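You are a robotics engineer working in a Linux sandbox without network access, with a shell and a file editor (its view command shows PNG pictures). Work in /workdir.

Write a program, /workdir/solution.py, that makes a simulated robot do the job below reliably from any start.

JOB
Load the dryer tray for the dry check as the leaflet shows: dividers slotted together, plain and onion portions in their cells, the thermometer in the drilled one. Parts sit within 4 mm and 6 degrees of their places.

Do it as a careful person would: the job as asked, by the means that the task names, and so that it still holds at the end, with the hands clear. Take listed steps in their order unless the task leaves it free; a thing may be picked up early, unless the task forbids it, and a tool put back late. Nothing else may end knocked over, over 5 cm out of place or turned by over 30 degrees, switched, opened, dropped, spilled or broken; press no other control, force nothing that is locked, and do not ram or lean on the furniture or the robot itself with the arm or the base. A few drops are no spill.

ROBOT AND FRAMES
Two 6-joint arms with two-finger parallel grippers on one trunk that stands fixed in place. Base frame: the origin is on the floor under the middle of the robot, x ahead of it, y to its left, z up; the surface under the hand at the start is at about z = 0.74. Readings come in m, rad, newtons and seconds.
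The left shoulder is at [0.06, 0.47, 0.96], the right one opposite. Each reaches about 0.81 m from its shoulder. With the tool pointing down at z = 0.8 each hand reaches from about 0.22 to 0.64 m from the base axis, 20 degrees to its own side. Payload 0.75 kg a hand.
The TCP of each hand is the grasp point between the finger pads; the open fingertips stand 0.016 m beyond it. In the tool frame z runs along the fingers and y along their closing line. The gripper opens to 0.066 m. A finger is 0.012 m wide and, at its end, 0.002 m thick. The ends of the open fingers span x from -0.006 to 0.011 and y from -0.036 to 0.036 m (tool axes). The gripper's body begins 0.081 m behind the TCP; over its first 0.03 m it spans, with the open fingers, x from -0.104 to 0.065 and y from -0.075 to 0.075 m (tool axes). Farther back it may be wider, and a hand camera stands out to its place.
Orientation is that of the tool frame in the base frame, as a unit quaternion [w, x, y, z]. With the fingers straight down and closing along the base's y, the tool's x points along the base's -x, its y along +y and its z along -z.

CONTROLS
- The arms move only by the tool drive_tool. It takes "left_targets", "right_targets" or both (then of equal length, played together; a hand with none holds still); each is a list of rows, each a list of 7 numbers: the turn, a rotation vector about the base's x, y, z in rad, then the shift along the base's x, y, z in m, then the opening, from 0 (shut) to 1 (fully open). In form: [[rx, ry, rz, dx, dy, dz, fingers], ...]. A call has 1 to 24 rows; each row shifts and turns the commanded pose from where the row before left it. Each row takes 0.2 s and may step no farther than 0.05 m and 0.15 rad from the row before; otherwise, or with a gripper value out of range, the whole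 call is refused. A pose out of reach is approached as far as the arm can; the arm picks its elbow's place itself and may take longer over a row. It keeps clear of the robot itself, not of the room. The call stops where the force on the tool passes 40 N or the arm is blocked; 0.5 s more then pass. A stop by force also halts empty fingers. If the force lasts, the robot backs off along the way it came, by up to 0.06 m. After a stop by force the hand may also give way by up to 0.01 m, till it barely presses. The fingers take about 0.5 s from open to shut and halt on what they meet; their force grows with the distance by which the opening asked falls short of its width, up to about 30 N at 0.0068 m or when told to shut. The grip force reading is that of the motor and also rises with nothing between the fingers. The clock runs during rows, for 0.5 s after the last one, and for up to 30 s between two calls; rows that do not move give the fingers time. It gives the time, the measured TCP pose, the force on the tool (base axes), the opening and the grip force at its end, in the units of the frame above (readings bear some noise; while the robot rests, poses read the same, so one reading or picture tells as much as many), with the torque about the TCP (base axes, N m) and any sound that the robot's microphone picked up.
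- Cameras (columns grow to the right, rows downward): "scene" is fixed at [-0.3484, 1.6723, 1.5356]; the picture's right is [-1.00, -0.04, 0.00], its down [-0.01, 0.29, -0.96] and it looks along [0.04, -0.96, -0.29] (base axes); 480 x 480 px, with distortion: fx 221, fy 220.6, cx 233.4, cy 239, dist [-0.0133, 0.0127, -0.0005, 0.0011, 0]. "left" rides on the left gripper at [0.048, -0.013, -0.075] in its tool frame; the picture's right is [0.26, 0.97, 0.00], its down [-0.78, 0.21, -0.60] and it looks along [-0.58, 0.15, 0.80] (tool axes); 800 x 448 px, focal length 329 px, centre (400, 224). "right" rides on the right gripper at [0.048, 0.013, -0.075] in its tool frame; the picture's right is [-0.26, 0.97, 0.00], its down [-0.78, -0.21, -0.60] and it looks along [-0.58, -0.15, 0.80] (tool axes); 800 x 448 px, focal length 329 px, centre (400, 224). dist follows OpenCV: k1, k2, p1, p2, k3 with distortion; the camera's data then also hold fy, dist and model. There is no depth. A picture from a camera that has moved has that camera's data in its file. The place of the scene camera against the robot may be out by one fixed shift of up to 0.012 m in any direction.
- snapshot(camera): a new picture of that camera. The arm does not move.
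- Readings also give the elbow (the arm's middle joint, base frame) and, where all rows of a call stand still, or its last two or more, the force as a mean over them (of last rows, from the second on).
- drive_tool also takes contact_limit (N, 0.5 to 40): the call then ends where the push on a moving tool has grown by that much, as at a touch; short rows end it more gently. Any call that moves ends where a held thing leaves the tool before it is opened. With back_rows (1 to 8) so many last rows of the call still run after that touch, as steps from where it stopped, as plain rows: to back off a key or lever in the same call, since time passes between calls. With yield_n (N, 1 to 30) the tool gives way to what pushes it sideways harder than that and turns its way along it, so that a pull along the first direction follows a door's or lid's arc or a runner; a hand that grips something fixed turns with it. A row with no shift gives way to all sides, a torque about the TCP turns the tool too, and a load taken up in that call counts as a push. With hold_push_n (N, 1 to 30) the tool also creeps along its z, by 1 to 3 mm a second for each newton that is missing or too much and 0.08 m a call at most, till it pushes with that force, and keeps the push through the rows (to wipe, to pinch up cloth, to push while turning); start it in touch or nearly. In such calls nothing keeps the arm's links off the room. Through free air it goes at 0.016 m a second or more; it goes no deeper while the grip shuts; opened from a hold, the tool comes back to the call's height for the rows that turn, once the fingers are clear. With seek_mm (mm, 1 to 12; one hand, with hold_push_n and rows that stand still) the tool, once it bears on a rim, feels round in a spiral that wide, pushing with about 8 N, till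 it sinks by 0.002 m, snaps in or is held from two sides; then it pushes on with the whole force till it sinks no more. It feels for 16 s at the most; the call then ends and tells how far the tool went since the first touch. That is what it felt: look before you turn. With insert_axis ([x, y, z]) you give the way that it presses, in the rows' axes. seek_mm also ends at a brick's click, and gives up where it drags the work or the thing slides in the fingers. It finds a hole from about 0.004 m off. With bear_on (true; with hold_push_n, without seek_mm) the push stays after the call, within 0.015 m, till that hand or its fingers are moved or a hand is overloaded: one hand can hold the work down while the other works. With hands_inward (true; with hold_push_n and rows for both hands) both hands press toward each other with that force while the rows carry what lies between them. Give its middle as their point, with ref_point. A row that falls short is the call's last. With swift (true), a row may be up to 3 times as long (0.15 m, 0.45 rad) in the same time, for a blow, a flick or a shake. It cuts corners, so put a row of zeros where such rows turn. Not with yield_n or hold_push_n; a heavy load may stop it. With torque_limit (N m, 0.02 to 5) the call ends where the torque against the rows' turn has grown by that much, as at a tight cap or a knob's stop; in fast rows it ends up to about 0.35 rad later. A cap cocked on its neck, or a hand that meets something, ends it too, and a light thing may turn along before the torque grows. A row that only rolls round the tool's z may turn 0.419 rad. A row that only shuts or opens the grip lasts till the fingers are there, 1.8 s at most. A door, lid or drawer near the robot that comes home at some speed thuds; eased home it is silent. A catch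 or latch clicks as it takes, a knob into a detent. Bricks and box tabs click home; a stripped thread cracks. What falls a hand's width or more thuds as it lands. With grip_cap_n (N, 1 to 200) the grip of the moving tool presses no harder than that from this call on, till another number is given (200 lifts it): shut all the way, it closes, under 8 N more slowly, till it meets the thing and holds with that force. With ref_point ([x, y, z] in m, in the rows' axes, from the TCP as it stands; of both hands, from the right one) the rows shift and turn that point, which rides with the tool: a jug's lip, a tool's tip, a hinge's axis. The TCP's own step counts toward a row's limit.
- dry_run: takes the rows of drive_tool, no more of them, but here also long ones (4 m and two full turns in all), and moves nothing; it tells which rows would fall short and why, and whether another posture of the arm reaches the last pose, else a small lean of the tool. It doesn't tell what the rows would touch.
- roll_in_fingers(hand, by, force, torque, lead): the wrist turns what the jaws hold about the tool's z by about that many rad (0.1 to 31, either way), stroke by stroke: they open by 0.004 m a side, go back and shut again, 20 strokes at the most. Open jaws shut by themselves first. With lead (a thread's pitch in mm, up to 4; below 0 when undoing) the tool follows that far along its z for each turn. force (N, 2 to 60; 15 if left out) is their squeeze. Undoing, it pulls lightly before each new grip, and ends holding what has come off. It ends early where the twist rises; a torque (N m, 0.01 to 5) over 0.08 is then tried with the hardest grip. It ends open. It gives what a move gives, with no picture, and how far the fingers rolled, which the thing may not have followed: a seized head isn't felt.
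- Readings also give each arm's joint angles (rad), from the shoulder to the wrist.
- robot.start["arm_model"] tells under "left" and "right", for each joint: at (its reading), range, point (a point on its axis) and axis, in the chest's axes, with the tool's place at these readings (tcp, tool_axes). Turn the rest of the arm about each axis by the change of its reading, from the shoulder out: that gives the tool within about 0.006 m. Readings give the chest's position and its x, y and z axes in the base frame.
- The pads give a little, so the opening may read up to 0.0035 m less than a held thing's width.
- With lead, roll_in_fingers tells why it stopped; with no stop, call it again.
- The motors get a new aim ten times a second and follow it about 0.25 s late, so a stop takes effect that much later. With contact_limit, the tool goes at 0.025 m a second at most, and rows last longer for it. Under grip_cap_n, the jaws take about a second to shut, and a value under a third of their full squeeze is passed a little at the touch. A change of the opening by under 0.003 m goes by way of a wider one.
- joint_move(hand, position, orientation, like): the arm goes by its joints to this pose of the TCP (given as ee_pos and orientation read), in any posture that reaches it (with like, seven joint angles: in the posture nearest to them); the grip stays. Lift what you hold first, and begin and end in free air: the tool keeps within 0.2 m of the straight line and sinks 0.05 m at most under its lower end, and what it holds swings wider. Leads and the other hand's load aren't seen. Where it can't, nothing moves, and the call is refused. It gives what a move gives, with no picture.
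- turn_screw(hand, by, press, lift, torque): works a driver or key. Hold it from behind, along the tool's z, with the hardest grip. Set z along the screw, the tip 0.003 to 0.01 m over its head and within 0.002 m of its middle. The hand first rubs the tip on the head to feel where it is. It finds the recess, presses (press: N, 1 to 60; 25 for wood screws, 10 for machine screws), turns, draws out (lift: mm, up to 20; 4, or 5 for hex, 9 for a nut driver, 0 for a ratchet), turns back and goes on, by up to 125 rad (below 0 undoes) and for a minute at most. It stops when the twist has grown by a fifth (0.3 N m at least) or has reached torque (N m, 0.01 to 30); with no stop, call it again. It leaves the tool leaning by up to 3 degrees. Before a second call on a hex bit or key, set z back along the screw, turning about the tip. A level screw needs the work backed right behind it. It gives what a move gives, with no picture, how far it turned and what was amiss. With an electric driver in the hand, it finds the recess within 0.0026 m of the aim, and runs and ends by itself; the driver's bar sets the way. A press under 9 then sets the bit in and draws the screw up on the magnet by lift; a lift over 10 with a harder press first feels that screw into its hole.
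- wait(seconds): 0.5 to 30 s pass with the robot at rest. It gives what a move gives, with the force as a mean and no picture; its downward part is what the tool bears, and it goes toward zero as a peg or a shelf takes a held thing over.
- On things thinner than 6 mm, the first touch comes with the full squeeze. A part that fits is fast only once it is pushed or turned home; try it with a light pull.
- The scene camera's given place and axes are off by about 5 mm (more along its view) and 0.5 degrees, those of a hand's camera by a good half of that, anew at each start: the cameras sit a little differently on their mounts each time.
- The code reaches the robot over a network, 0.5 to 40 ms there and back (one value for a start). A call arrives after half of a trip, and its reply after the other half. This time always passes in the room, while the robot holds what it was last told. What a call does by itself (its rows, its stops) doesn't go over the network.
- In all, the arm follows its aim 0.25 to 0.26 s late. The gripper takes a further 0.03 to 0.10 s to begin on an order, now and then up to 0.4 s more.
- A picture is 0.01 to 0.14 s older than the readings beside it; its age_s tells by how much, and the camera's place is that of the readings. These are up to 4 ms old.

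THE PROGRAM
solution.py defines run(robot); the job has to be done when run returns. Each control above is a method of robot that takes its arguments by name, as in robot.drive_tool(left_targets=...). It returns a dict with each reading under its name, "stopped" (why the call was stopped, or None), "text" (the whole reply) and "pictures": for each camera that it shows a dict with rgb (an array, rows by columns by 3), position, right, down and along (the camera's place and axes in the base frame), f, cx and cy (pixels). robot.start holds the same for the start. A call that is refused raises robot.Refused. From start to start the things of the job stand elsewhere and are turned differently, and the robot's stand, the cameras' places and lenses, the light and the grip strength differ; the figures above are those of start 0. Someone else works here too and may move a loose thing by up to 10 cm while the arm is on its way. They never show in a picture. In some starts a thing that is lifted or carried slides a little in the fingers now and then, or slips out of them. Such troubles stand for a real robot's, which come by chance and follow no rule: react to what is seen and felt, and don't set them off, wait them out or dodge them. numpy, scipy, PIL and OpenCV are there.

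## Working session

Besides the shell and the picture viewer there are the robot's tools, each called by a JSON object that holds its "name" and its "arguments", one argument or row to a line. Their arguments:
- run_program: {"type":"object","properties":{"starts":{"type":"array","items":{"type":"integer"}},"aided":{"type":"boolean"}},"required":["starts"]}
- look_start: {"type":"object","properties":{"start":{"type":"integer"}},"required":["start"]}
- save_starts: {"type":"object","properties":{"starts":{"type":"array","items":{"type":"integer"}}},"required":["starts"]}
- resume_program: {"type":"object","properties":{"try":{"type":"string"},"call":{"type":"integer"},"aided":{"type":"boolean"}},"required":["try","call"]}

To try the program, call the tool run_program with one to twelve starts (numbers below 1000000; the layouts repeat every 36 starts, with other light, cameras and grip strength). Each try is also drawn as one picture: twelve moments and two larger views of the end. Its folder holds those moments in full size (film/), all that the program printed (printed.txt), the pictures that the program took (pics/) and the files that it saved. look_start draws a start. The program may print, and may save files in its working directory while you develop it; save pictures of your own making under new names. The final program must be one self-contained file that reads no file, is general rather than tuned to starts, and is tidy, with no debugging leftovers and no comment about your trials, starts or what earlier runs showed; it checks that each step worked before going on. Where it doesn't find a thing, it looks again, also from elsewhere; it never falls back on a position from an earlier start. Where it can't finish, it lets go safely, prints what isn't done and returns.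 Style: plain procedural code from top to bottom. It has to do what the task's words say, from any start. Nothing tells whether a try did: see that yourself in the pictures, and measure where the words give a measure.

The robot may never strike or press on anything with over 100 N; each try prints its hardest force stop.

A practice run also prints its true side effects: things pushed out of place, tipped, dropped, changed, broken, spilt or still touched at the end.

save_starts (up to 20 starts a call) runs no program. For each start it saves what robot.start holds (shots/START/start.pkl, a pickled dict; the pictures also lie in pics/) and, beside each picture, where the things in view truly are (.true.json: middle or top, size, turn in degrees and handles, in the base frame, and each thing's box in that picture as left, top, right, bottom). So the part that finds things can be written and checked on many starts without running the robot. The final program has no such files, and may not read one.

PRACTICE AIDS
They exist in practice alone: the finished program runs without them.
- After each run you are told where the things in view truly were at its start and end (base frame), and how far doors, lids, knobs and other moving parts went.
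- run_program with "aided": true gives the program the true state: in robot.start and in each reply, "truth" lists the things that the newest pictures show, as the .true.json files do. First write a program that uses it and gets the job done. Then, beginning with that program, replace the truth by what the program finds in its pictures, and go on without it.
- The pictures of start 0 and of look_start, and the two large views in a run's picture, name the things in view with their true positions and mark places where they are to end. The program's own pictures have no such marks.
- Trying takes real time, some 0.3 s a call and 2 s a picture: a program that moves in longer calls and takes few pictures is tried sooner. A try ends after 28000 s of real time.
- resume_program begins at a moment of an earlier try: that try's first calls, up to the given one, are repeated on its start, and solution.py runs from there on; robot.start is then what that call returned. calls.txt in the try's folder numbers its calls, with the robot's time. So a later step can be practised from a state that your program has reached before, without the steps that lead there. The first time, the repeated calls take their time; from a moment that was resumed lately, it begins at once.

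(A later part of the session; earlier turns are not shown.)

```bash
cd /workdir && cat src/e_find.py src/ef_thermo.py src/f_plan.py
```

```text
# ------------------------------------------------------------------ finding things

CELL = 0.002
WORK_AREA = np.array([[0.2, -0.72], [0.9, 0.72]])
LYING = np.array([0.02, 0.02, 1e-4, 1e-4, 1e-4, 0.2])
ASLANT = np.array([0.02, 0.02, 0.002, 0.05, 0.05, 0.2])


def plan_view(views, maps, masks, height):
    """Maps made from the pictures, laid on a level plane and blended; rows run along y. Unseen cells are NaN."""
    xs, ys = np.meshgrid(*[np.arange(low, high, CELL) for low, high in WORK_AREA.T])
    points = np.c_[xs.ravel(), ys.ravel(), np.full(xs.size, height)]
    total, weights = np.zeros(xs.shape), np.zeros(xs.shape)
    for view, values, mask in zip(views, maps, masks):
        camera = camera_in(view)
        pixels, depths = pixels_of(view.arm, camera, points)
        pixels = np.where(depths[:, None] > 0.03, pixels, -9).reshape(*xs.shape, 2)
        ranges = np.linalg.norm(points - camera[:3, 3], axis=1).reshape(xs.shape)
        weight = (sample(mask, pixels) > 250) * (camera[2, 3] - height) ** 2 / ranges**3
        total += weight * sample(values, pixels) / 255
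        weights += weight
    return np.float32(np.where(weights > 0.15, total / np.maximum(weights, 1e-9), np.nan))


def colour_plan(views, colour, height):
    return plan_view(views, [colours_of(view)[colour] for view in views], map(clear_of_fingers, views), height)


def best_rectangle(plan, size, rim, yaws):
    """The rectangle that is fullest of the colour while its rim is emptiest: score, x, y and yaw."""
    side, best = int(np.hypot(*plan.shape)), (-1.0, 0.0, 0.0, 0.0)
    inner = np.maximum(np.round(np.array(size) / CELL / 2).astype(int) * 2 - 1, 1)
    outer = inner + 2 * round(rim / CELL)
    filled, middle = np.nan_to_num(plan, nan=0.3), np.array(plan.shape[::-1]) / 2
    for yaw in yaws:
        axes = about(2, yaw)[:2, :2]
        warp = np.c_[axes, middle - axes @ (side / 2, side / 2)]
        turned = cv2.warpAffine(filled, warp, (side, side), flags=cv2.INTER_LINEAR | cv2.WARP_INVERSE_MAP)
        core, whole = (cv2.boxFilter(turned, -1, tuple(map(int, box)), normalize=False) for box in (inner, outer))
        _, score, _, spot = cv2.minMaxLoc(core / float(inner.prod()) - (whole - core) / float(outer.prod() - inner.prod()))
        if score > best[0]:
            best = (score, *(WORK_AREA[0] + CELL * (warp @ (*spot, 1))), yaw)
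    return best


def outline_cells(pose, size):
    return np.int32((place_of(pose, CORNERS[[0, 2, 6, 4]] * size)[:, :2] - WORK_AREA[0]) / CELL + 0.5)


def find_all(w, views, name, count):
    """Find up to `count` things of a kind that are not yet known."""
    shape = KINDS[name]
    plan = colour_plan(views, shape.colour, BOARD_TOP + shape.size[2] - 0.004)
    size = shape.size[:2] if name == "portion" else (shape.size[0], 0.005)
    yaws = np.radians(np.arange(0, 180, {"long": 1, "cross": 2, "portion": 5}[name]))
    found, known = [], [thing for thing in w.things if thing.kind.colour == shape.colour and thing.hand is None]
    while len(found) < count:
        for thing in known + found:
            cv2.fillConvexPoly(plan, outline_cells(thing.pose, thing.kind.size + 0.008), 0)
        score, x, y, yaw = best_rectangle(plan, size, 0.014, yaws)
        if score < 0.35:
            break
        found.append(new_thing(name, resting(w, name, x, y, yaw)))
    return found


def find_board(views):
    green = cv2.morphologyEx(np.uint8(colour_plan(views, "green", BOARD_TOP) > 0.5), cv2.MORPH_OPEN, np.ones((7, 7)))
    _, labels, stats, _ = cv2.connectedComponentsWithStats(green)
    large = np.flatnonzero(stats[:, cv2.CC_STAT_AREA] > 0.01 / CELL**2)
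    cells = np.argwhere(np.isin(labels, large[large > 0]))
    if not len(cells):
        raise Trouble("the board is not in view")
    middle, (length, width), angle = cv2.minAreaRect(np.float32(cells[:, ::-1]))
    yaw = np.radians(angle + 90 * (width > length))
    return new_thing("board", flat(*(WORK_AREA[0] + CELL * np.array(middle)), BOARD_TOP - 0.004, yaw))


def find_tray(w, views):
    plan = colour_plan(views, "grey", BOARD_TOP + 0.015)
    plan *= cv2.fillConvexPoly(np.zeros_like(plan), outline_cells(w.board.pose, w.board.kind.size), 1)
    score, x, y, yaw = best_rectangle(plan, KINDS["tray"].size[:2], 0.02, np.radians(np.arange(60, 121, 2)))
    if score < 0.4:
        raise Trouble("the tray is not in view")
    return new_thing("tray", flat(x, y, BOARD_TOP + 0.0105, yaw - np.pi))


def find_stand(w, views):
    plan = colour_plan(views, "dark", BOARD_TOP + 0.008)
    plan *= cv2.fillConvexPoly(np.zeros_like(plan), outline_cells(w.board.pose, w.board.kind.size), 1)
    for thing in w.things[1:]:
        cv2.fillConvexPoly(plan, outline_cells(thing.pose, thing.kind.size + 0.008), 0)
    score, x, y, _ = best_rectangle(plan, (0.04, 0.04), 0.01, [0.0])
    return [new_thing("stand", shift(x, y, BOARD_TOP + 0.013))] if score > 0.3 else []


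def calibrate(w, views):
    """Find the board, the tray and the dividers, and calibrate both arms against them."""
    for arm in w.arms.values():
        arm.gains = white_balance([view.rgb for view in views if view.arm is arm])
    fingers = [new_thing("fingers", np.eye(4), hand) for hand in HANDS]
    fit(w, views, [], fingers, (0.005, 0.003, 0.001), calibrate=True)
    w.board = find_board(views)
    w.things = [w.board]
    fit(w, views, [(w.board, LYING)], fingers, (0.04, 0.03, 0.02, 0.01, 0.005), calibrate=True)
    w.tray = find_tray(w, views)
    w.things.append(w.tray)
    fit(w, views, [(thing, LYING) for thing in w.things], fingers, (0.015, 0.008, 0.004), calibrate=True)
    w.things += find_all(w, views, "long", 1)
    w.things += find_all(w, views, "cross", 4)
    w.things += find_all(w, views, "portion", 10)
    for doubts in ((0.006, 0.004), (0.003, 0.002), (0.001,)):
        fit(w, views, [(thing, LYING) for thing in w.things], fingers, doubts, calibrate=True)
        for thing in w.things[2:]:
            thing.pose = resting(w, thing.name, *thing.pose[:2, 3], yaw_of(thing.pose))
    return fingers


# ------------------------------------------------------------------ finding the thermometer

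DIAL_RADIUS, DIAL_HALF, STEM_RADIUS, STEM_END = 0.015, 0.0045, 0.0013, 0.0365


def clear_of_known(w, view):
    """A mask of the pixels that show neither the fingers, nor a known thing, nor the board's edge."""
    mask, camera, parts = clear_of_fingers(view), camera_in(view), np.linspace(0, 1, 9)
    rim = [block(0.9, 0.001, 0.008, y=y) for y in (-0.1875, 0.1875)] + [block(0.001, 0.375, 0.008, x=x)
                                                                        for x in (-0.45, 0.45)]
    boxes = surroundings(w) + [(w.board.pose, edge) for edge in rim]
    boxes += [(pose_in(w, view, thing), solid) for thing in w.things[1:] if thing.name != "thermometer"
              for solid in thing.kind.solids]
    for pose, (low, high) in boxes:
        points = low - 0.002 + np.array(list(itertools.product(parts, parts, (0, 1)))) * (high - low + 0.004)
        pixels, depths = pixels_of(view.arm, camera, place_of(pose, points))
        if (depths > 0.02).sum() > 2:
            cv2.fillConvexPoly(mask, cv2.convexHull(np.int32(pixels[depths > 0.02])), 0)
    return cv2.erode(mask, np.ones((3, 3), np.uint8))


def edge_field(view, blur):
    """Each pixel's edge as a vector: its length up to one for strength, its angle twice the edge's."""
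    logs = cv2.GaussianBlur(np.log(np.float32(view.rgb) + 12), (0, 0), blur)
    x, y = cv2.Sobel(logs, -1, 1, 0) / 8, cv2.Sobel(logs, -1, 0, 1) / 8
    field = np.dstack([(x * x - y * y).sum(axis=2), (2 * x * y).sum(axis=2)])
    slope = np.sqrt(np.linalg.norm(field, axis=2, keepdims=True)) + 1e-6
    return field / (slope * (slope + np.float32(0.06 / blur)))


def thermometer_outline(eye, middles, axes):
    """For many poses: points on the dial's and the stem's edges, their directions, and which are visible."""
    sight = eye - middles
    above = (sight * axes).sum(axis=1)[:, None]
    toward = unit(sight - above * axes + 1e-9)
    middles, axes, toward = middles[:, None], axes[:, None], toward[:, None]
    across = np.cross(axes, toward)
    angles = np.linspace(0, 2 * np.pi, 14, endpoint=False)[:, None]
    out, tangent = np.cos(angles) * toward + np.sin(angles) * across, np.cos(angles) * across - np.sin(angles) * toward
    depths = np.linspace(DIAL_HALF + 0.003, STEM_END - 0.003, 8)
    aside = np.linalg.norm(sight - above * axes[:, 0], axis=1)[:, None]
    shown = (above < 0) | ((depths - DIAL_HALF) * aside > DIAL_RADIUS * (above + depths))
    parts = []
    for side in (-1, 1):
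        parts += [(middles + side * DIAL_HALF * axes + DIAL_RADIUS * out, tangent,
                   (side * above > DIAL_HALF) | (np.cos(angles.T) * aside > DIAL_RADIUS)),
                  (middles - depths[:, None] * axes + side * STEM_RADIUS * across, axes.repeat(8, axis=1), shown),
                  (middles + side * DIAL_RADIUS * across + [[-0.002], [0.002]] * axes, axes.repeat(2, axis=1),
                   (aside > np.abs(above) / 2).repeat(2, axis=1))]
    return [np.concatenate(part, axis=1) for part in zip(*parts)]


def edge_match(view, field, middles, axes):
    """How well the picture's edges bear out each of many poses of the thermometer."""
    camera = inverse(camera_in(view))
    points, directions, visible = thermometer_outline(np.zeros(3), place_of(camera, middles), axes @ camera[:3, :3].T)
    slopes = points[..., :2] / np.maximum(points[..., 2:], 0.01)
    x, y = np.moveaxis(unit(directions[..., :2] - slopes * directions[..., 2:] + 1e-9), -1, 0)
    edges = sample(field, view.arm.centre + view.arm.focal * slopes)
    return (visible * (edges[..., 0] * (y * y - x * x) - edges[..., 1] * 2 * x * y)).mean(axis=1)


def match_thermometer(views, masks, middles, axes, settle=None):
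    """Breed the best of many guesses at the dial's middle and axis. Returns the best one's score and pose."""
    chance = np.random.default_rng(0)
    for blur, spreads in ((1.8, (0.002, 0.0015)), (1.3, (0.0012, 0.0009, 0.0006)), (0.9, (0.0004, 0.0002, 0.0001))):
        fields = [edge_field(view, blur) * (mask[..., None] > 0) for view, mask in zip(views, masks)]
        for spread in spreads:
            if settle:
                settle(middles, axes)
            scores = np.sum([edge_match(view, field, middles, axes) for view, field in zip(views, fields)], axis=0)
            best = np.argsort(-scores)[:10 + int(40000 * spread)]
            score, middle, axis = scores[best[0]], middles[best[0]], axes[best[0]]
            parents = chance.choice(best, 800)
            middles = np.r_[middles[best], middles[parents] + chance.normal(0, spread, (800, 3))]
            axes = np.r_[axes[best], unit(axes[parents] + chance.normal(0, 50 * spread, (800, 3)))]
    return score / len(views), frame(Rotation.align_vectors([axis], [UP])[0].as_matrix(), middle)


def match_lying(w, views, masks, spot, reach):
    """Match a thermometer that lies near a spot: flat on its face, on its side, or propped on an edge."""
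    def rest(middles, axes, least, most):
        """Keep the tilts between two bounds, and the dials' lowest points near the surface under them."""
        tilts = np.clip(np.arccos(axes[:, 2]), *np.radians([least, most]))
        axes[:] = np.c_[np.sin(tilts)[:, None] * unit(axes[:, :2]), np.cos(tilts)]
        beyond = (np.abs(place_of(inverse(w.board.pose), middles)[:, :2]) - w.board.kind.size[:2] / 2).max(axis=1)
        height = DIAL_RADIUS * np.sin(tilts) + DIAL_HALF * abs(np.cos(tilts))
        middles[:, 2] = np.clip(middles[:, 2], np.where(beyond < -DIAL_RADIUS, BOARD_TOP, TABLE_TOP) + height - 0.001,
                                np.where(beyond < DIAL_RADIUS, BOARD_TOP, TABLE_TOP) + height + 0.001)

    chance, results = np.random.default_rng(0), []
    for least, most, count, favour in ((179.9, 180, 1500, 1.1), (45, 110, 9000, 1.0), (110, 175, 4000, 0.9)):
        tilts, yaws = np.radians(chance.uniform(least, most, count)), chance.uniform(0, 2 * np.pi, count)
        middles = np.c_[spot[:2] + chance.uniform(-reach, reach, (count, 2)), chance.uniform(0, 0.025, count) + TABLE_TOP]
        axes = np.c_[np.sin(tilts) * np.cos(yaws), np.sin(tilts) * np.sin(yaws), np.cos(tilts)]
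        score, pose = match_thermometer(views, masks, middles, axes, lambda m, a: rest(m, a, least, most))
        results.append((favour * score, pose))
    print(' '.join('%.2f %s t%.0f |'%(sc,P[:3,3],np.degrees(np.arccos(P[2,2]))) for sc,P in results))
    return max(results, key=lambda result: result[0])


def odd_spots(w, views, count):
    """The spots on the table with the most edges that nothing known explains."""
    strengths = [255 * ramp(np.linalg.norm(edge_field(view, 1.2), axis=2), 0.15, 0.45) for view in views]
    plan = np.nan_to_num(plan_view(views, strengths, [clear_of_known(w, view) for view in views], BOARD_TOP + 0.004))
    table = outline_cells(shift(0.1) @ w.board.pose, np.array([1.17, 0.59, 0]))
    plan = cv2.GaussianBlur(plan * cv2.fillConvexPoly(np.zeros_like(plan), table, 1), (0, 0), 0.009 / CELL)
    spots = []
    for _ in range(count):
        cell = cv2.minMaxLoc(plan)[3]
        cv2.circle(plan, cell, int(0.04 / CELL), 0, -1)
        spots.append(np.r_[WORK_AREA[0] + CELL * np.array(cell), BOARD_TOP + 0.008])
    return spots


def best_views(views, point, count):
    return sorted(views, key=lambda view: -sight_quality(view, point))[:count]


def sight_quality(view, point):
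    """How well a picture shows a point: more for near and steep, zero if it is out of sight."""
    camera = camera_in(view)
    pixels, depths = pixels_of(view.arm, camera, point + 0.012 * CORNERS * (2, 2, 0))
    sight = camera[:3, 3] - point
    shown = (sample(clear_of_fingers(view), pixels) > 250) & (depths > 0.03)
    return shown.mean() ** 2 * sight[2] / np.linalg.norm(sight) ** 3


# ------------------------------------------------------------------ choosing grips

FINGERTIP, PINCH = 0.016, 0.010
HOVER, CARRY = shift(0.02, 0, -0.085), shift(z=0.055)
OPENINGS = {"portion": FULL_OPENING, "cross": 0.026, "long": 0.026, "tray": 0.02}
TWO_HANDED = ("long", "tray")
BODY_POINTS = np.array(list(itertools.product(np.linspace(-0.104, 0.065, 9), np.linspace(-0.075, 0.075, 7),
                                              (-0.081, -0.111))))


def finger_points(width):
    return np.array([(x * (0.007 + 0.2 * depth) + 0.001, side * (width / 2 + out * (0.002 + 0.41 * depth)),
                      FINGERTIP - depth) for depth in (0, 0.005, 0.01, 0.016, 0.024, 0.035, 0.05)
                     for x in (-1, -0.33, 0.33, 1) for side in (-1, 1) for out in (0, 1)])


def obstacles(w, left_out):
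    """Boxes around the table, what stands behind the board, and the things: their inverse poses and half sizes."""
    boxes = [(np.eye(4), block(4, 4, 0.2, z=TABLE_TOP - 0.1))] + surroundings(w)
    boxes += [(thing.pose, solid) for thing in w.things if thing is not left_out and thing.hand is None
              for solid in thing.kind.solids]
    return (np.array([inverse(pose @ shift(*corners.mean(axis=0))) for pose, corners in boxes]),
            np.array([(corners[1] - corners[0]) / 2 for _, corners in boxes]))


def clearance(boxes, points):
    """The least distance from the points to the boxes; below zero they are inside."""
    poses, halves = boxes
    beyond = np.abs(points @ poses[:, :3, :3].transpose(0, 2, 1) + poses[:, None, :3, 3]) - halves[:, None]
    return (np.linalg.norm(np.maximum(beyond, 0), axis=2) + np.minimum(beyond.max(axis=2), 0)).min()


def crowding(boxes, tool, width):
    """A cost for the gripper's coming too near to anything at this pose."""
    return (max(0, 0.004 - clearance(boxes, place_of(tool, finger_points(width)))) * 1500
            + max(0, 0.012 - clearance(boxes, place_of(tool, BODY_POINTS))) * 2000)


def pinches(spots):
    """Grips across a thing's y at spots (x, y, lowest point of the fingers, cost) and at any lean:
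    the tool's poses in the thing's frame, and their costs."""
    tools, costs = [], []
    for (x, y, z, cost), flip, lean in itertools.product(spots, (0, np.pi), np.radians(np.arange(-35, 51, 5))):
        height = z + (FINGERTIP - PINCH) * np.cos(lean) + 0.007 * abs(np.sin(lean))
        tools.append(flat(x, y, height, flip) @ about(1, np.pi - lean) @ shift(z=-PINCH))
        costs.append(cost + 4 * (lean - 0.1) ** 2)
    return np.array(tools), np.array(costs)


def both_ways(offsets):
    return sorted({sign * offset for offset in offsets for sign in (-1, 1)})


GRIPS = {
    "portion": pinches([(x, 0, z, 5000 * x**2 + 200 * (z + 0.006)) for x in both_ways((0, 0.008, 0.016, 0.026, 0.035))
                        for z in (-0.006, -0.001)]),
    "cross": pinches([(x, 0, -0.004, 600 * x**2) for x in both_ways((0.02, 0.03, 0.04, 0.05, 0.06))]),
    "long": pinches([(x, 0, -0.004, 10 * abs(abs(x) - 0.19)) for x in both_ways((0.11, 0.19, 0.215))]),
    "tray": pinches([(x, -0.098, 0.001, 10 * abs(abs(x) - 0.2)) for x in both_ways((0.1, 0.2, 0.22))]),
}


def plan_grip(w, thing, start, goal, hand, limit):
    """The cheapest grip with which a hand takes the thing from the start to the goal, or None."""
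    arm, (tools, costs) = w.arms[hand], GRIPS[thing.name]
    lift = np.eye(4) if thing.name == "tray" else CARRY
    carried = [lift @ nudged(start, part * step_between(start, goal)) @ tools for part in np.linspace(0, 1, 7)]
    q = joints_for(arm, np.array([start @ tools @ HOVER, start @ tools, *carried, goal @ tools, goal @ tools @ HOVER]))
    margins = np.minimum(q - JOINT_LOW, JOINT_HIGH - q).min(axis=(0, 2))
    usable = (margins > 0) & (np.abs(np.diff(q, axis=0)).max(axis=(0, 2)) < 1.2)
    if thing.name in TWO_HANDED:
        usable &= (tools[:, :3, 3] @ start[1, :3]) * arm.side > 0
    costs = np.where(usable, costs + 20 * np.maximum(0.12 - margins, 0), np.inf)
    boxes, best = obstacles(w, thing), None
    for i in np.argsort(costs)[:150]:
        if costs[i] >= limit:
            break
        cost = costs[i] + sum(crowding(boxes, pose @ tools[i], OPENINGS[thing.name]) for pose in (start, goal))
        if cost < limit:
            limit, best = cost, SimpleNamespace(hand=hand, tool=tools[i], cost=cost)
    return best


def plan_move(w, thing, start, goal, limit=25.0):
    """The cheapest way to move a thing that may end either way round: its grips by hand, end pose and cost."""
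    best = None
    for end in (goal, goal @ about(2, np.pi)):
        if thing.name in TWO_HANDED:
            teams = [HANDS] if end[:3, 0] @ start[:3, 0] > 0 else []
        else:
            teams = [[hand] for hand in HANDS]
        for hands in teams:
            grips = [plan_grip(w, thing, start, end, hand, limit) for hand in hands]
            if all(grips):
                limit = max(grip.cost for grip in grips)
                best = SimpleNamespace(thing=thing, grips={grip.hand: grip.tool for grip in grips}, end=end, cost=limit)
    return best
```

```bash
cd /workdir && cat src/g_handle.py src/z_dev.py src/t_div.py off.py all2.sh o8.py o11.py mont.py
```

```text
# ------------------------------------------------------------------ picking and placing

NUDGED = np.array([0.001, 0.001, 3e-4, 0.002, 0.002, 0.006])
SLID = np.array([0.003, 0.003, 1e-4, 1e-4, 1e-4, 0.008])
PLACED = np.array([0.005, 0.005, 0.004, 0.06, 0.06, 0.06])
HELD = np.array([0.004, 0.0006, 0.003, 0.012, 0.06, 0.012])
WIDTHS = {"portion": (0.05, 0.0615), "cross": (0.0, 0.006), "long": (0.0, 0.006), "tray": (0.0, 0.012)}


def parking(arm):
    return flat(0.3, 0.52 * arm.side, 0.95, 0) @ about(1, np.pi)


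def where(w, thing):
    return thing.pose if thing.hand is None else tool_pose(w.arms[thing.hand]) @ thing.pose


def observe(w, hands, thing, doubt, doubts=(0.008, 0.005, 0.003, 0.0015, 0.001)):
    """Look with these hands, and update the thing, the tray and its contents."""
    views = [look(w, hand) for hand in hands]
    others = [(other, SLID if other is w.tray else NUDGED) for other in w.things
              if other is not thing and (other is w.tray or other.in_tray)]
    w.measured = fit(w, views, [(thing, doubt)] + others, doubts=doubts)
    return views


def go_to(w, goals):
    """Take empty hands to these poses, and park a hand that is not needed."""
    goals = dict(goals)
    for hand, arm in w.arms.items():
        if hand not in goals and abs(tool_pose(arm)[1, 3] - parking(arm)[1, 3]) > 0.1:
            goals[hand] = parking(arm)
    travel(w, goals)


def raised(goals, height):
    return {hand: shift(z=height) @ goal for hand, goal in goals.items()}


def miss_of(w, goals):
    return max((goal[:3, 3] - tool_pose(w.arms[hand])[:3, 3] for hand, goal in goals.items()), key=np.linalg.norm)


def take_hold(w, plan):
    """Look at the thing from close by, then close the fingers on it."""
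    thing, hands = plan.thing, list(plan.grips)
    for hand in hands:
        w.arms[hand].fingers = 1.0
    go_to(w, {hand: thing.pose @ tool @ HOVER for hand, tool in plan.grips.items()})
    expected = thing.pose
    observe(w, hands, thing, SLID if thing is w.tray else LYING)
    note(w, "before", thing, step_between(expected, thing.pose))
    if thing.seen < 0.4:
        raise Trouble(f"the {thing.name} is not where it was")
    for hand in hands:
        w.arms[hand].fingers = OPENINGS[thing.name] / FULL_OPENING
    goals = {hand: thing.pose @ tool for hand, tool in plan.grips.items()}
    line(w, {hand: goal @ shift(z=-0.036) for hand, goal in goals.items()}, 0.02)
    for short in (0.021, 0.006, 0):
        line(w, {hand: goal @ shift(z=-short) for hand, goal in goals.items()}, 0.008, touching=short < 0.02)
        note(w, "down", thing, miss_of(w, {hand: goal @ shift(z=-short) for hand, goal in goals.items()}))
        if np.linalg.norm(miss_of(w, goals)) > short + 0.005:
            raise Trouble(f"the fingers are held up on their way to the {thing.name}")
    set_fingers(w, hands, 0)
    note(w, "shut", thing, miss_of(w, goals))
    check_grip(w, plan)


def check_grip(w, plan):
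    low, high = WIDTHS[plan.thing.name]
    if not all(low <= w.arms[hand].width <= high for hand in plan.grips):
        raise Trouble(f"the {plan.thing.name} is not in the fingers")


def tools_for(w, plan, pose):
    """The poses of the hands that put the thing, as they now hold it, at this pose."""
    change = pose @ inverse(where(w, plan.thing))
    return {hand: change @ tool_pose(w.arms[hand]) for hand in plan.grips}


def let_go(w, plan):
    thing, hands = plan.thing, list(plan.grips)
    thing.pose, thing.hand = where(w, thing), None
    set_fingers(w, hands, OPENINGS[thing.name])
    tools = {hand: tool_pose(w.arms[hand]) for hand in hands}
    line(w, {hand: tool @ shift(z=-0.035) for hand, tool in tools.items()}, 0.015, rest=0)
    for hand in hands:
        w.arms[hand].fingers = 1.0
    line(w, {hand: tool @ HOVER for hand, tool in tools.items()}, rest=3)


def carry(w, plan, in_tray):
    """Pick a thing up and set it down at the plan's end, which rides with the tray if it lies in it."""
    thing, hands = plan.thing, list(plan.grips)
    on_tray = inverse(w.tray.pose) @ plan.end
    goal = lambda: w.tray.pose @ on_tray if in_tray else plan.end
    take_hold(w, plan)
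    thing.pose, thing.hand, thing.in_tray = inverse(tool_pose(w.arms[hands[0]])) @ thing.pose, hands[0], False
    line(w, tools_for(w, plan, CARRY @ where(w, thing)), 0.015)
    note(w, "lifted", thing)
    check_grip(w, plan)
    line(w, tools_for(w, plan, CARRY @ goal()), 0.025, rest=0)
    line(w, tools_for(w, plan, shift(z=0.034) @ goal()), 0.01, rest=2)
    check_grip(w, plan)
    held = thing.pose
    observe(w, hands, thing, HELD)
    note(w, "held", thing, step_between(held, thing.pose))
    goals = tools_for(w, plan, goal())
    for height in (0.024, 0.019, 0.012, 0.004, -0.001):
        line(w, raised(goals, height), 0.008, touching=height < 0.018)
        note(w, "lower", thing, miss_of(w, raised(goals, height)))
    press(w, hands, -3 * UP)
    note(w, "pressed", thing, miss_of(w, goals))
    let_go(w, plan)
    thing.in_tray = in_tray
    observe(w, hands, thing, PLACED)
    note(w, "placed", thing, step_between(goal(), thing.pose))


def slide_tray(w, goal):
    """Slide the tray over the board with both hands on its near rim."""
    plan = plan_move(w, w.tray, w.tray.pose, goal)
    if plan is None:
        raise Trouble("the tray's rim is out of reach")
    take_hold(w, plan)
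    goals = tools_for(w, plan, goal)
    line(w, goals, 0.008)
    note(w, "slid", w.tray, miss_of(w, goals))
    for _ in range(3):
        if np.linalg.norm(miss_of(w, goals)[:2]) > 0.0015:
            line(w, goals, 0.004, touching=True)
            note(w, "slid", w.tray, miss_of(w, goals))
    move_to(w, w.tray, goal)
    let_go(w, plan)
    observe(w, HANDS, w.tray, LYING, (0.015, 0.008, 0.004, 0.002, 0.001))
    note(w, "slid to", w.tray, step_between(goal, w.tray.pose))


# ---- dev harness
import pickle as _pickle, time as _time
class Spy:
    def __init__(s,robot):
        s._r=robot; s.start=robot.start; s.Refused=robot.Refused; s.log=[('start',{},robot.start)]; s.t0=_time.time(); s.truth=robot.start.get('truth'); s.n=0; s.marks=[]
    def __getattr__(s,name):
        f=getattr(s._r,name)
        def g(**kw):
            r=f(**kw); s.n+=1; s.last=r
            if r.get('truth'): s.truth=r['truth']
            s.log.append((name,kw,r)); return r
        return g
    def save(s):
        _pickle.dump(s.log,open('log.pkl','wb')); print('calls',s.n,'pictures',sum(l[0]=='snapshot' for l in s.log),'real s',round(_time.time()-s.t0),'cpu',round(_time.process_time()))
np.set_printoptions(precision=1,suppress=True,linewidth=200)
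def mm(step): return np.r_[step[:3]*1000,np.degrees(step[3:])]
_NAMES={'long':'long','cross':'cross','portion':'portion','tray':'tray','thermometer':'thermom'}
def true_of(w,thing):
    T=[x for x in (w.robot.truth or []) if _NAMES[thing.name] in x['name']]
    if not T: return None
    return min(T,key=lambda x:np.linalg.norm(np.array(x['centre'])-where(w,thing)[:3,3]))
def note(w,what,thing,v=None):
    t=''
    if what in('before','held','placed','slid to'):
        w.robot.marks.append((what,thing.name,[(f.view.rgb,f.pixels,f.normals*(f.gaps/f.scale)[:,None]) for f in w.measured]))
        t='seen %.2f'%thing.seen
        x,tr=true_of(w,thing),true_of(w,w.tray)
        if x and tr:
            a=inverse(flat(*tr['centre'],np.radians(tr['yaw'])))@flat(*x['centre'],np.radians(x['yaw']));b=inverse(w.tray.pose)@where(w,thing)
            if thing is w.tray: a=flat(*tr['centre'],np.radians(tr['yaw']));b=thing.pose
            t+=f" true {a[:3,3]*1000} {np.degrees(yaw_of(a)):.0f} t{x['tilt']} est {b[:3,3]*1000} {np.degrees(yaw_of(b)):.1f}"
    if what in('shut','lifted'): t='w '+' '.join('%.1f'%(a.width*1000) for a in w.arms.values())+' F '+' '.join('%.0f'%w.robot.last[h+'_grip_force'] for h in HANDS)
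    print(w.robot.n,what,thing.name,'' if v is None else mm(v) if len(v)==6 else v*1000,t)
def save_marks(w):
    for i,(what,name,M) in enumerate(w.robot.marks):
        ims={}
        for rgb,p,d in M:
            im=ims.setdefault(id(rgb),np.ascontiguousarray(rgb[:,:,::-1]))
            for a,b in zip(p,d): cv2.line(im,tuple(np.round(a*16).astype(int)),tuple(np.round((a+b*3)*16).astype(int)),(0,255,255),1,cv2.LINE_AA,4)
        for j,im in enumerate(ims.values()):
            im=np.ascontiguousarray(im[::-1,::-1]);cv2.putText(im,f'{i} {what} {name}',(5,20),0,0.7,(255,255,255),2);cv2.imwrite(f'mark{i:03d}_{j}.jpg',im)
SURVEY = [(0.30, 0.33, 0.98, 0, -5), (0.36, 0.54, 0.98, 0, -5), (0.55, 0.54, 0.96, 0, 0), (0.54, 0.33, 0.96, 0, 0),
          (0.52, 0.40, 0.93, -100, -10), (0.45, 0.24, 0.87, -85, 20), (0.37, 0.15, 0.85, -15, 25), (0.47, 0.16, 0.92, 0, -10),
          (0.40, 0.14, 0.88, 85, -15), (0.42, 0.30, 0.94, 50, 10)]
def desc(p):
    return ' '.join('%s lean%d off%d yaw%d'%(h,round(np.degrees(np.arcsin(np.clip(-g[2,0],-1,1)))),place_of(g,(0,0,.01))[0]*1000,np.degrees(yaw_of(p.end@g@about(1,np.pi)))) for h,g in p.grips.items())+' cost %.1f'%p.cost
def run(robot):
    robot=Spy(robot)
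    w=SimpleNamespace(robot=robot,arms={h:new_arm(h,robot.start) for h in HANDS},things=[])
    try:
        views=[]
        for x,y,z,yaw,lean in SURVEY:
            travel(w,{h:flat(x,y*a.side,z,np.radians(yaw)*a.side)@about(1,np.pi-np.radians(lean)) for h,a in w.arms.items()},0)
            views+=[look(w,h) for h in HANDS]
        calibrate(w,views)
        long=[t for t in w.things if t.name=='long'][0]
        p=plan_move(w,long,long.pose,w.tray.pose@shift(z=-0.0005));print(desc(p))
        carry(w,p,True)
        slide_tray(w,shift(-0.06)@w.tray.pose)
        for n in NOTCHES[:2]:
            P=[plan_move(w,t,t.pose,long.pose@flat(n,0,0,np.pi/2)) for t in w.things if t.name=='cross' and not t.in_tray]
            p=min((p for p in P if p),key=lambda p:p.cost);print(desc(p))
            carry(w,p,True)
    except Trouble as e: print('TROUBLE',e)
    finally:
        save_marks(w);robot.save()
import pickle,sys,glob,json,time,numpy as np,cv2
import solution as S
from types import SimpleNamespace as NS
def load(run,upto=None):
    L=pickle.load(open(glob.glob(f'runs/{run}*')[0]+'/log.pkl','rb'));st=L[0][2]
    w=NS(arms={h:S.new_arm(h,st) for h in S.HANDS},things=[]);views=[]
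    for i,(name,kw,r) in enumerate(L[1:upto]):
        if name=='snapshot':
            if kw['camera']=='scene': continue
            w.robot=NS(snapshot=lambda camera:r);views.append(S.look(w,kw['camera']));views[-1].call=i+1
        elif 'left_ee_pos' in r:
            for a in w.arms.values(): S.read_arm(a,r)
    return w,views,L
def truth(start):
    T={}
    for s in(start%36,start%36+36,start%36+72):
        for f in glob.glob(f'shots/{s}/pics/*.true.json'):
            j=json.load(open(f))
            for t in (j if isinstance(j,list) else j['things']): T[(t['name'],tuple(np.round(t['centre'],2)))]=t
    return list(T.values())
def draw(w,view,measured=(),things=None):
    im=np.ascontiguousarray(view.rgb[:,:,::-1]);m=S.clear_of_fingers(view)
    cv2.drawContours(im,cv2.findContours(m,cv2.RETR_LIST,cv2.CHAIN_APPROX_NONE)[0],-1,(255,0,255),1)
    for f in measured:
        if f.view is view:
            for a,n,d in zip(f.pixels,f.normals,f.gaps/f.scale):
                cv2.line(im,tuple(np.round(a*16).astype(int)),tuple(np.round((a+n*d*3)*16).astype(int)),(0,255,255),1,cv2.LINE_AA,4)
    return im[::-1,::-1]
def sheet(ims,cols,sc,out='v/m.png'):
    ims=[cv2.resize(np.ascontiguousarray(i),None,fx=sc,fy=sc,interpolation=cv2.INTER_AREA if sc<1 else cv2.INTER_CUBIC) for i in ims]
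    while len(ims)%cols: ims.append(np.zeros_like(ims[0]))
    cv2.imwrite(out,np.vstack([np.hstack(ims[i:i+cols]) for i in range(0,len(ims),cols)]))
def compare(w,T,verbose=True):
    out=[]
    for t in w.things:
        c=[x for x in T if t.name in x['name']]
        if not c: continue
        x=min(c,key=lambda x:np.linalg.norm(np.array(x['centre'])-t.pose[:3,3]))
        d=(t.pose[:3,3]-x['centre'])*1000;dy=(np.degrees(S.yaw_of(t.pose))-x['yaw']+90)%180-90
        out.append(np.r_[d,dy])
        if verbose: print(f"{x['name'][:14]:14}",d,round(dy,1),'tilt',round(np.degrees(np.arccos(min(1,t.pose[2,2])))),x['tilt'],'seen %.2f'%t.seen,'score %.2f'%getattr(t,'score',0))
    return np.array(out)
def cal(run):
    w,views,fingers=pickle.load(open(f'v/cal_{run}.pkl','rb'))
    for t in w.things+fingers: t.kind=S.KINDS[t.name]
    return w,views,fingers
def gauge(w,T):
    "pose G with estimate = G @ truth, from the dividers"
    A=[];B=[]
    for t in w.things:
        if t.name in('long','cross'):
            x=min((x for x in T if t.name in x['name']),key=lambda x:np.linalg.norm(np.array(x['centre'])-t.pose[:3,3]))
            if np.linalg.norm(np.array(x['centre'])-t.pose[:3,3])<0.015:
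                P=S.flat(*x['centre'],np.radians(x['yaw']))
                e=np.array([[-.08,0,0],[.08,0,0]])*(3 if t.name=='long' else 1)
                a=S.place_of(P,e);b=S.place_of(t.pose,e)
                if np.linalg.norm(a[0]-b[0])>.05:b=b[::-1]
                A+=list(a);B+=list(b)
    A=np.array(A)[:,:2];B=np.array(B)[:,:2];a=A-A.mean(0);b=B-B.mean(0)
    th=np.arctan2((a[:,0]*b[:,1]-a[:,1]*b[:,0]).sum(),(a*b).sum());G=S.about(2,th);G[:2,3]=B.mean(0)-G[:2,:2]@A.mean(0)
    return G
def crop(w,view,pose,size,px=300,pad=1.25,edges=True):
    cam=S.camera_in(view);P=S.place_of(pose,S.CORNERS*size);p,d=S.pixels_of(view.arm,cam,P)
    if d.min()<0.03 or (np.abs(p.mean(0)-view.arm.centre)>view.arm.centre-10).any(): return None
    c=(p.min(0)+p.max(0))/2;r=(p.max(0)-p.min(0)).max()/2*pad;k=px/2/r
    M=np.array([[-k,0,px/2+k*c[0]],[0,-k,px/2+k*c[1]]])
    im=cv2.warpAffine(np.ascontiguousarray(view.rgb[:,:,::-1]),M,(px,px),flags=cv2.INTER_CUBIC)
    im=np.uint8(255*(im/255.)**0.75)
    q=np.int32((p@M[:,:2].T+M[:,2])*16)
    if edges:
      for i in range(8):
        for j in(1,2,4):
            if not i&j: cv2.line(im,tuple(q[i]),tuple(q[i|j]),(0,255,255),1,cv2.LINE_AA,4)
    return im,r
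python o2.py 010_start0 010_start14 010_start15 > v/a.txt 2>&1 & python o2.py 010_start17 010_start22 010_start30 > v/b.txt 2>&1; wait; cat v/a.txt v/b.txt
from off import *
np.set_printoptions(precision=2)
def patches(w,views,t):
    xs,ys=np.meshgrid(np.arange(-36,37)/1000,np.arange(-20,21)/1000);pts=S.place_of(t.pose,np.c_[xs.ravel(),ys.ravel(),np.full(xs.size,.011)])
    out=[]
    for v in views:
        cam=S.camera_in(v);p,d=S.pixels_of(v.arm,cam,pts);p=np.where(d[:,None]>.03,p,-9).reshape(*xs.shape,2)
        free=S.sample(S.clear_of_fingers(v),p)>250
        sight=cam[:3,3]-t.pose[:3,3]
        q=free.mean()*free[13:28,29:44].all()*sight[2]/np.linalg.norm(sight)**3
        out.append((q,(S.sample(v.rgb,p)+4)*v.arm.gains,free))
    return sorted(out,key=lambda o:-o[0])
rows=[]
for run in ['010_start15','010_start0','010_start17','010_start14','010_start22','010_start30']:
    w,views,fingers=cal(run);T=truth(int(run.split('start')[1]));line=[]
    for t in w.things:
        if t.name!='portion': continue
        x=min((x for x in T if 'portion' in x['name']),key=lambda x:np.linalg.norm(np.array(x['centre'])-t.pose[:3,3]))
        q,im,free=patches(w,views,t)[0]
        med=np.median(im[free],0);g=im[...,1]
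        line.append((x['name'][0],q,np.log(med[0]/med[1]),np.log(np.percentile(g[free],97)/med[1]),cv2.blur(g,(5,5))[17:24,33:40].min()/med[1],im))
    line.sort(key=lambda l:l[0])
    print(run,' '.join('%s%.0f:%.2f,%.2f,%.2f'%l[:5] for l in line))
    rows+=[np.uint8(np.clip(l[5]*1.6,0,255))[:,:,::-1] for l in line]
sheet(rows,10,2)
from off import *
np.set_printoptions(precision=3)
def draw_t(w,v,pose,px=200):
    cam=S.camera_in(v);P,D,vis=S.thermometer_outline(cam[:3,3],pose[None,:3,3],pose[None,:3,2]);p,d=S.pixels_of(v.arm,cam,P[0][vis[0]])
    c=(p.min(0)+p.max(0))/2;r=max((p.max(0)-p.min(0)).max()/2*1.3,5);k=px/2/r
    M=np.array([[-k,0,px/2+k*c[0]],[0,-k,px/2+k*c[1]]])
    im=cv2.warpAffine(np.ascontiguousarray(v.rgb[:,:,::-1]),M,(px,px),flags=cv2.INTER_CUBIC)
    for q in p@M[:,:2].T+M[:,2]: cv2.circle(im,tuple(np.int32(q*16)),20,(0,0,255),-1,cv2.LINE_AA,4)
    return im
if __name__=='__main__':
  rows=[]
  for s in(0,14,15,17,22,30):
    w,views,fingers=cal(f'010_start{s}');t0=time.time()
    st=S.find_stand(w,views);w.things+=st
    spot=S.odd_spots(w,views,1)[0];near=S.best_views(views,spot,4);print(s,end=' ')
    sc,P=S.match_lying(w,near,[S.clear_of_known(w,v) for v in near],spot,.016)
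    rows+=[draw_t(w,v,P) for v in near]
  print(time.time()-t0)
  sheet(rows,8,1)
import sys,cv2,numpy as np
# mont.py out cols scale files...
out,cols,sc=sys.argv[1],int(sys.argv[2]),float(sys.argv[3])
ims=[]
for f in sys.argv[4:]:
    im=cv2.imread(f)
    if 'scene' not in f and im.shape[:2]==(448,800): im=im[::-1,::-1].copy()
    im=cv2.resize(im,None,fx=sc,fy=sc,interpolation=cv2.INTER_AREA if sc<1 else cv2.INTER_CUBIC)
    cv2.putText(im,f.split('/')[-1][:-4],(3,16),0,0.55,(0,255,255),2)
    ims.append(im)
H=max(i.shape[0] for i in ims);W=max(i.shape[1] for i in ims)
ims=[cv2.copyMakeBorder(i,0,H-i.shape[0],0,W-i.shape[1],0) for i in ims]
while len(ims)%cols: ims.append(np.zeros_like(ims[0]))
cv2.imwrite(out,np.vstack([np.hstack(ims[i:i+cols]) for i in range(0,len(ims),cols)]))
```

View /workdir/start0/pics/000_scene.png

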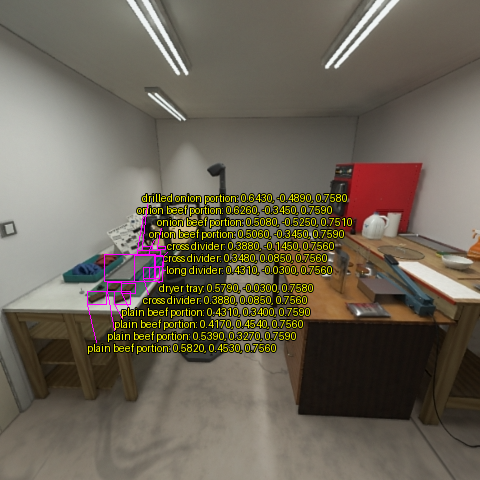

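```bash
cd /workdir && ls runs runs/011_start1 | head -80 && cat runs/011_start1/printed.txt | head -80
```

```text
runs:
002_start1
004_start0
005_start5
006_start3
007_start3
008_start5
009_start5
010_start0
010_start14
010_start15
010_start17
010_start22
010_start30
011_start1

runs/011_start1:
calls.txt
film
film.png
log.pkl
mark000_0.jpg
mark000_1.jpg
mark001_0.jpg
mark001_1.jpg
mark002_0.jpg
mark002_1.jpg
mark003_0.jpg
mark003_1.jpg
mark004_0.jpg
mark004_1.jpg
mark005_0.jpg
mark006_0.jpg
mark007_0.jpg
mark008_0.jpg
pics
printed.txt
solution.py
left lean5 off190 yaw-89 right lean10 off-215 yaw90 cost 0.5
34 before long [ 0.8  0.6  0.  -0.  -0.   0.1] seen 0.96 true [  -0. -148.   -2.] 0 t0 est [  -0.6 -147.    -2.8] -180.0
36 down long [ 0.8  0.5 -0.7] 
37 down long [-0.9 -1.2  1.7] 
38 down long [0.8 0.6 2.2] 
39 shut long [0.8 0.7 2.6] w 1.9 1.8 F 24 23
40 lifted long  w 1.9 1.8 F 23 23
44 held long [ 2.5  0.7 -1.5 -0.4  0.1  0. ] seen 0.86 true [-2.  0. 34.] 0 t1 est [-2.5 -0.2 33.5] 179.7
45 lower long [ 1.  -0.3  0.3] 
46 lower long [-0.8  0.4 -1.8] 
47 lower long [0.7 0.5 1. ] 
48 lower long [0.4 0.3 2. ] 
49 lower long [-1.9 -0.2 -3.4] 
51 pressed long [-2.1 -0.4 -2.2] 
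56 placed long [ 1.9 -1.1  2.6  0.2 -0.  -0. ] seen 0.94 true [1. 2. 1.] 0 t0 est [1.2 1.9 2.1] 180.0
60 before tray [-0.9  0.7 -0.  -0.  -0.   0.2] seen 0.64 true [580.  20. 758.] -90 t0 est [585.5  23.9 758.8] -89.1
62 down tray [ 1.2 -1.   2.9] 
63 down tray [ 0.2 -1.6 -2.9] 
64 down tray [-2.5  0.4 -2.8] 
65 shut tray [-2.4  0.4 -2.7] w 6.8 5.7 F 23 23
66 slid tray [-2.2 -0.8 -0.4] 
67 slid tray [-0.7  0.  -1.6] 
72 slid to tray [ 3.1  0.8  0.   0.  -0.   0.6] seen 0.84 true [524.  21. 758.] -89 t0 est [529.6  24.  758.8] -88.8
left lean5 off20 yaw1 cost 0.2
75 before cross [ 0.8 -1.2 -0.  -0.  -0.   0.1] seen 0.98 true [-117.1 -174.    -2. ] -1 t0 est [-115.4 -173.7   -2.8] 179.5
77 down cross [ 0.3  0.9 -0.6] 
78 down cross [ 0.1 -0.8 -0.6] 
79 down cross [-0.5  0.9 -0.2] 
80 shut cross [-1.6  1.8 -0.2] w 1.8 66.1 F 24 0
81 lifted cross  w 1.8 66.1 F 23 0
84 held cross [-1.4  0.9 -3.3  0.1  0.9  0.3] seen 0.44 true [-148.9  -47.4   39. ] 90 t1 est [-146.8   -0.3   40.8] -89.9
85 lower cross [-0.  -1.2  0.3] 
86 lower cross [ 0.1 -0.  -1.5] 
87 lower cross [-1.   1.5 -2.9] 
88 lower cross [-2.6  1.5 -5.4] 
89 lower cross [ -3.7   1.9 -10.2] 
91 pressed cross [-4.5  2.2 -9.3] 
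95 placed cross [ 7.  -0.6 10.5  2.4 -0.7 -0.2] seen 0.57 true [-148.7  -40.4   13. ] 90 t6 est [-147.6    8.5   12.8] -90.3
left lean10 off20 yaw0 cost 0.3
97 before cross [ 0.8 -1.   0.  -0.  -0.  -0. ] seen 0.90 true [-116.4 -134.    -2. ] -1 t0 est [-115.6 -134.1   -2.8] 179.4
99 down cross [1.7 0.8 0. ] 
100 down cross [ 0.1  2.1 -0.6] 
101 down cross [-1.7  1.7 -5.8] 
TROUBLE the fingers are held up on their way to the cross
calls 101 pictures 34 real s 189 cpu 36
```

```bash
cd /workdir && python mont.py v/m.png 3 0.66 $(ls runs/011_start1/pics/*.png | grep -v scene | sed -n '3,20p' | awk 'NR%2==1' | head -9) && ls runs/011_start1/pics | head -5
```

```text
000_left.json
000_left.png
000_right.json
000_right.png
000_scene.json
```

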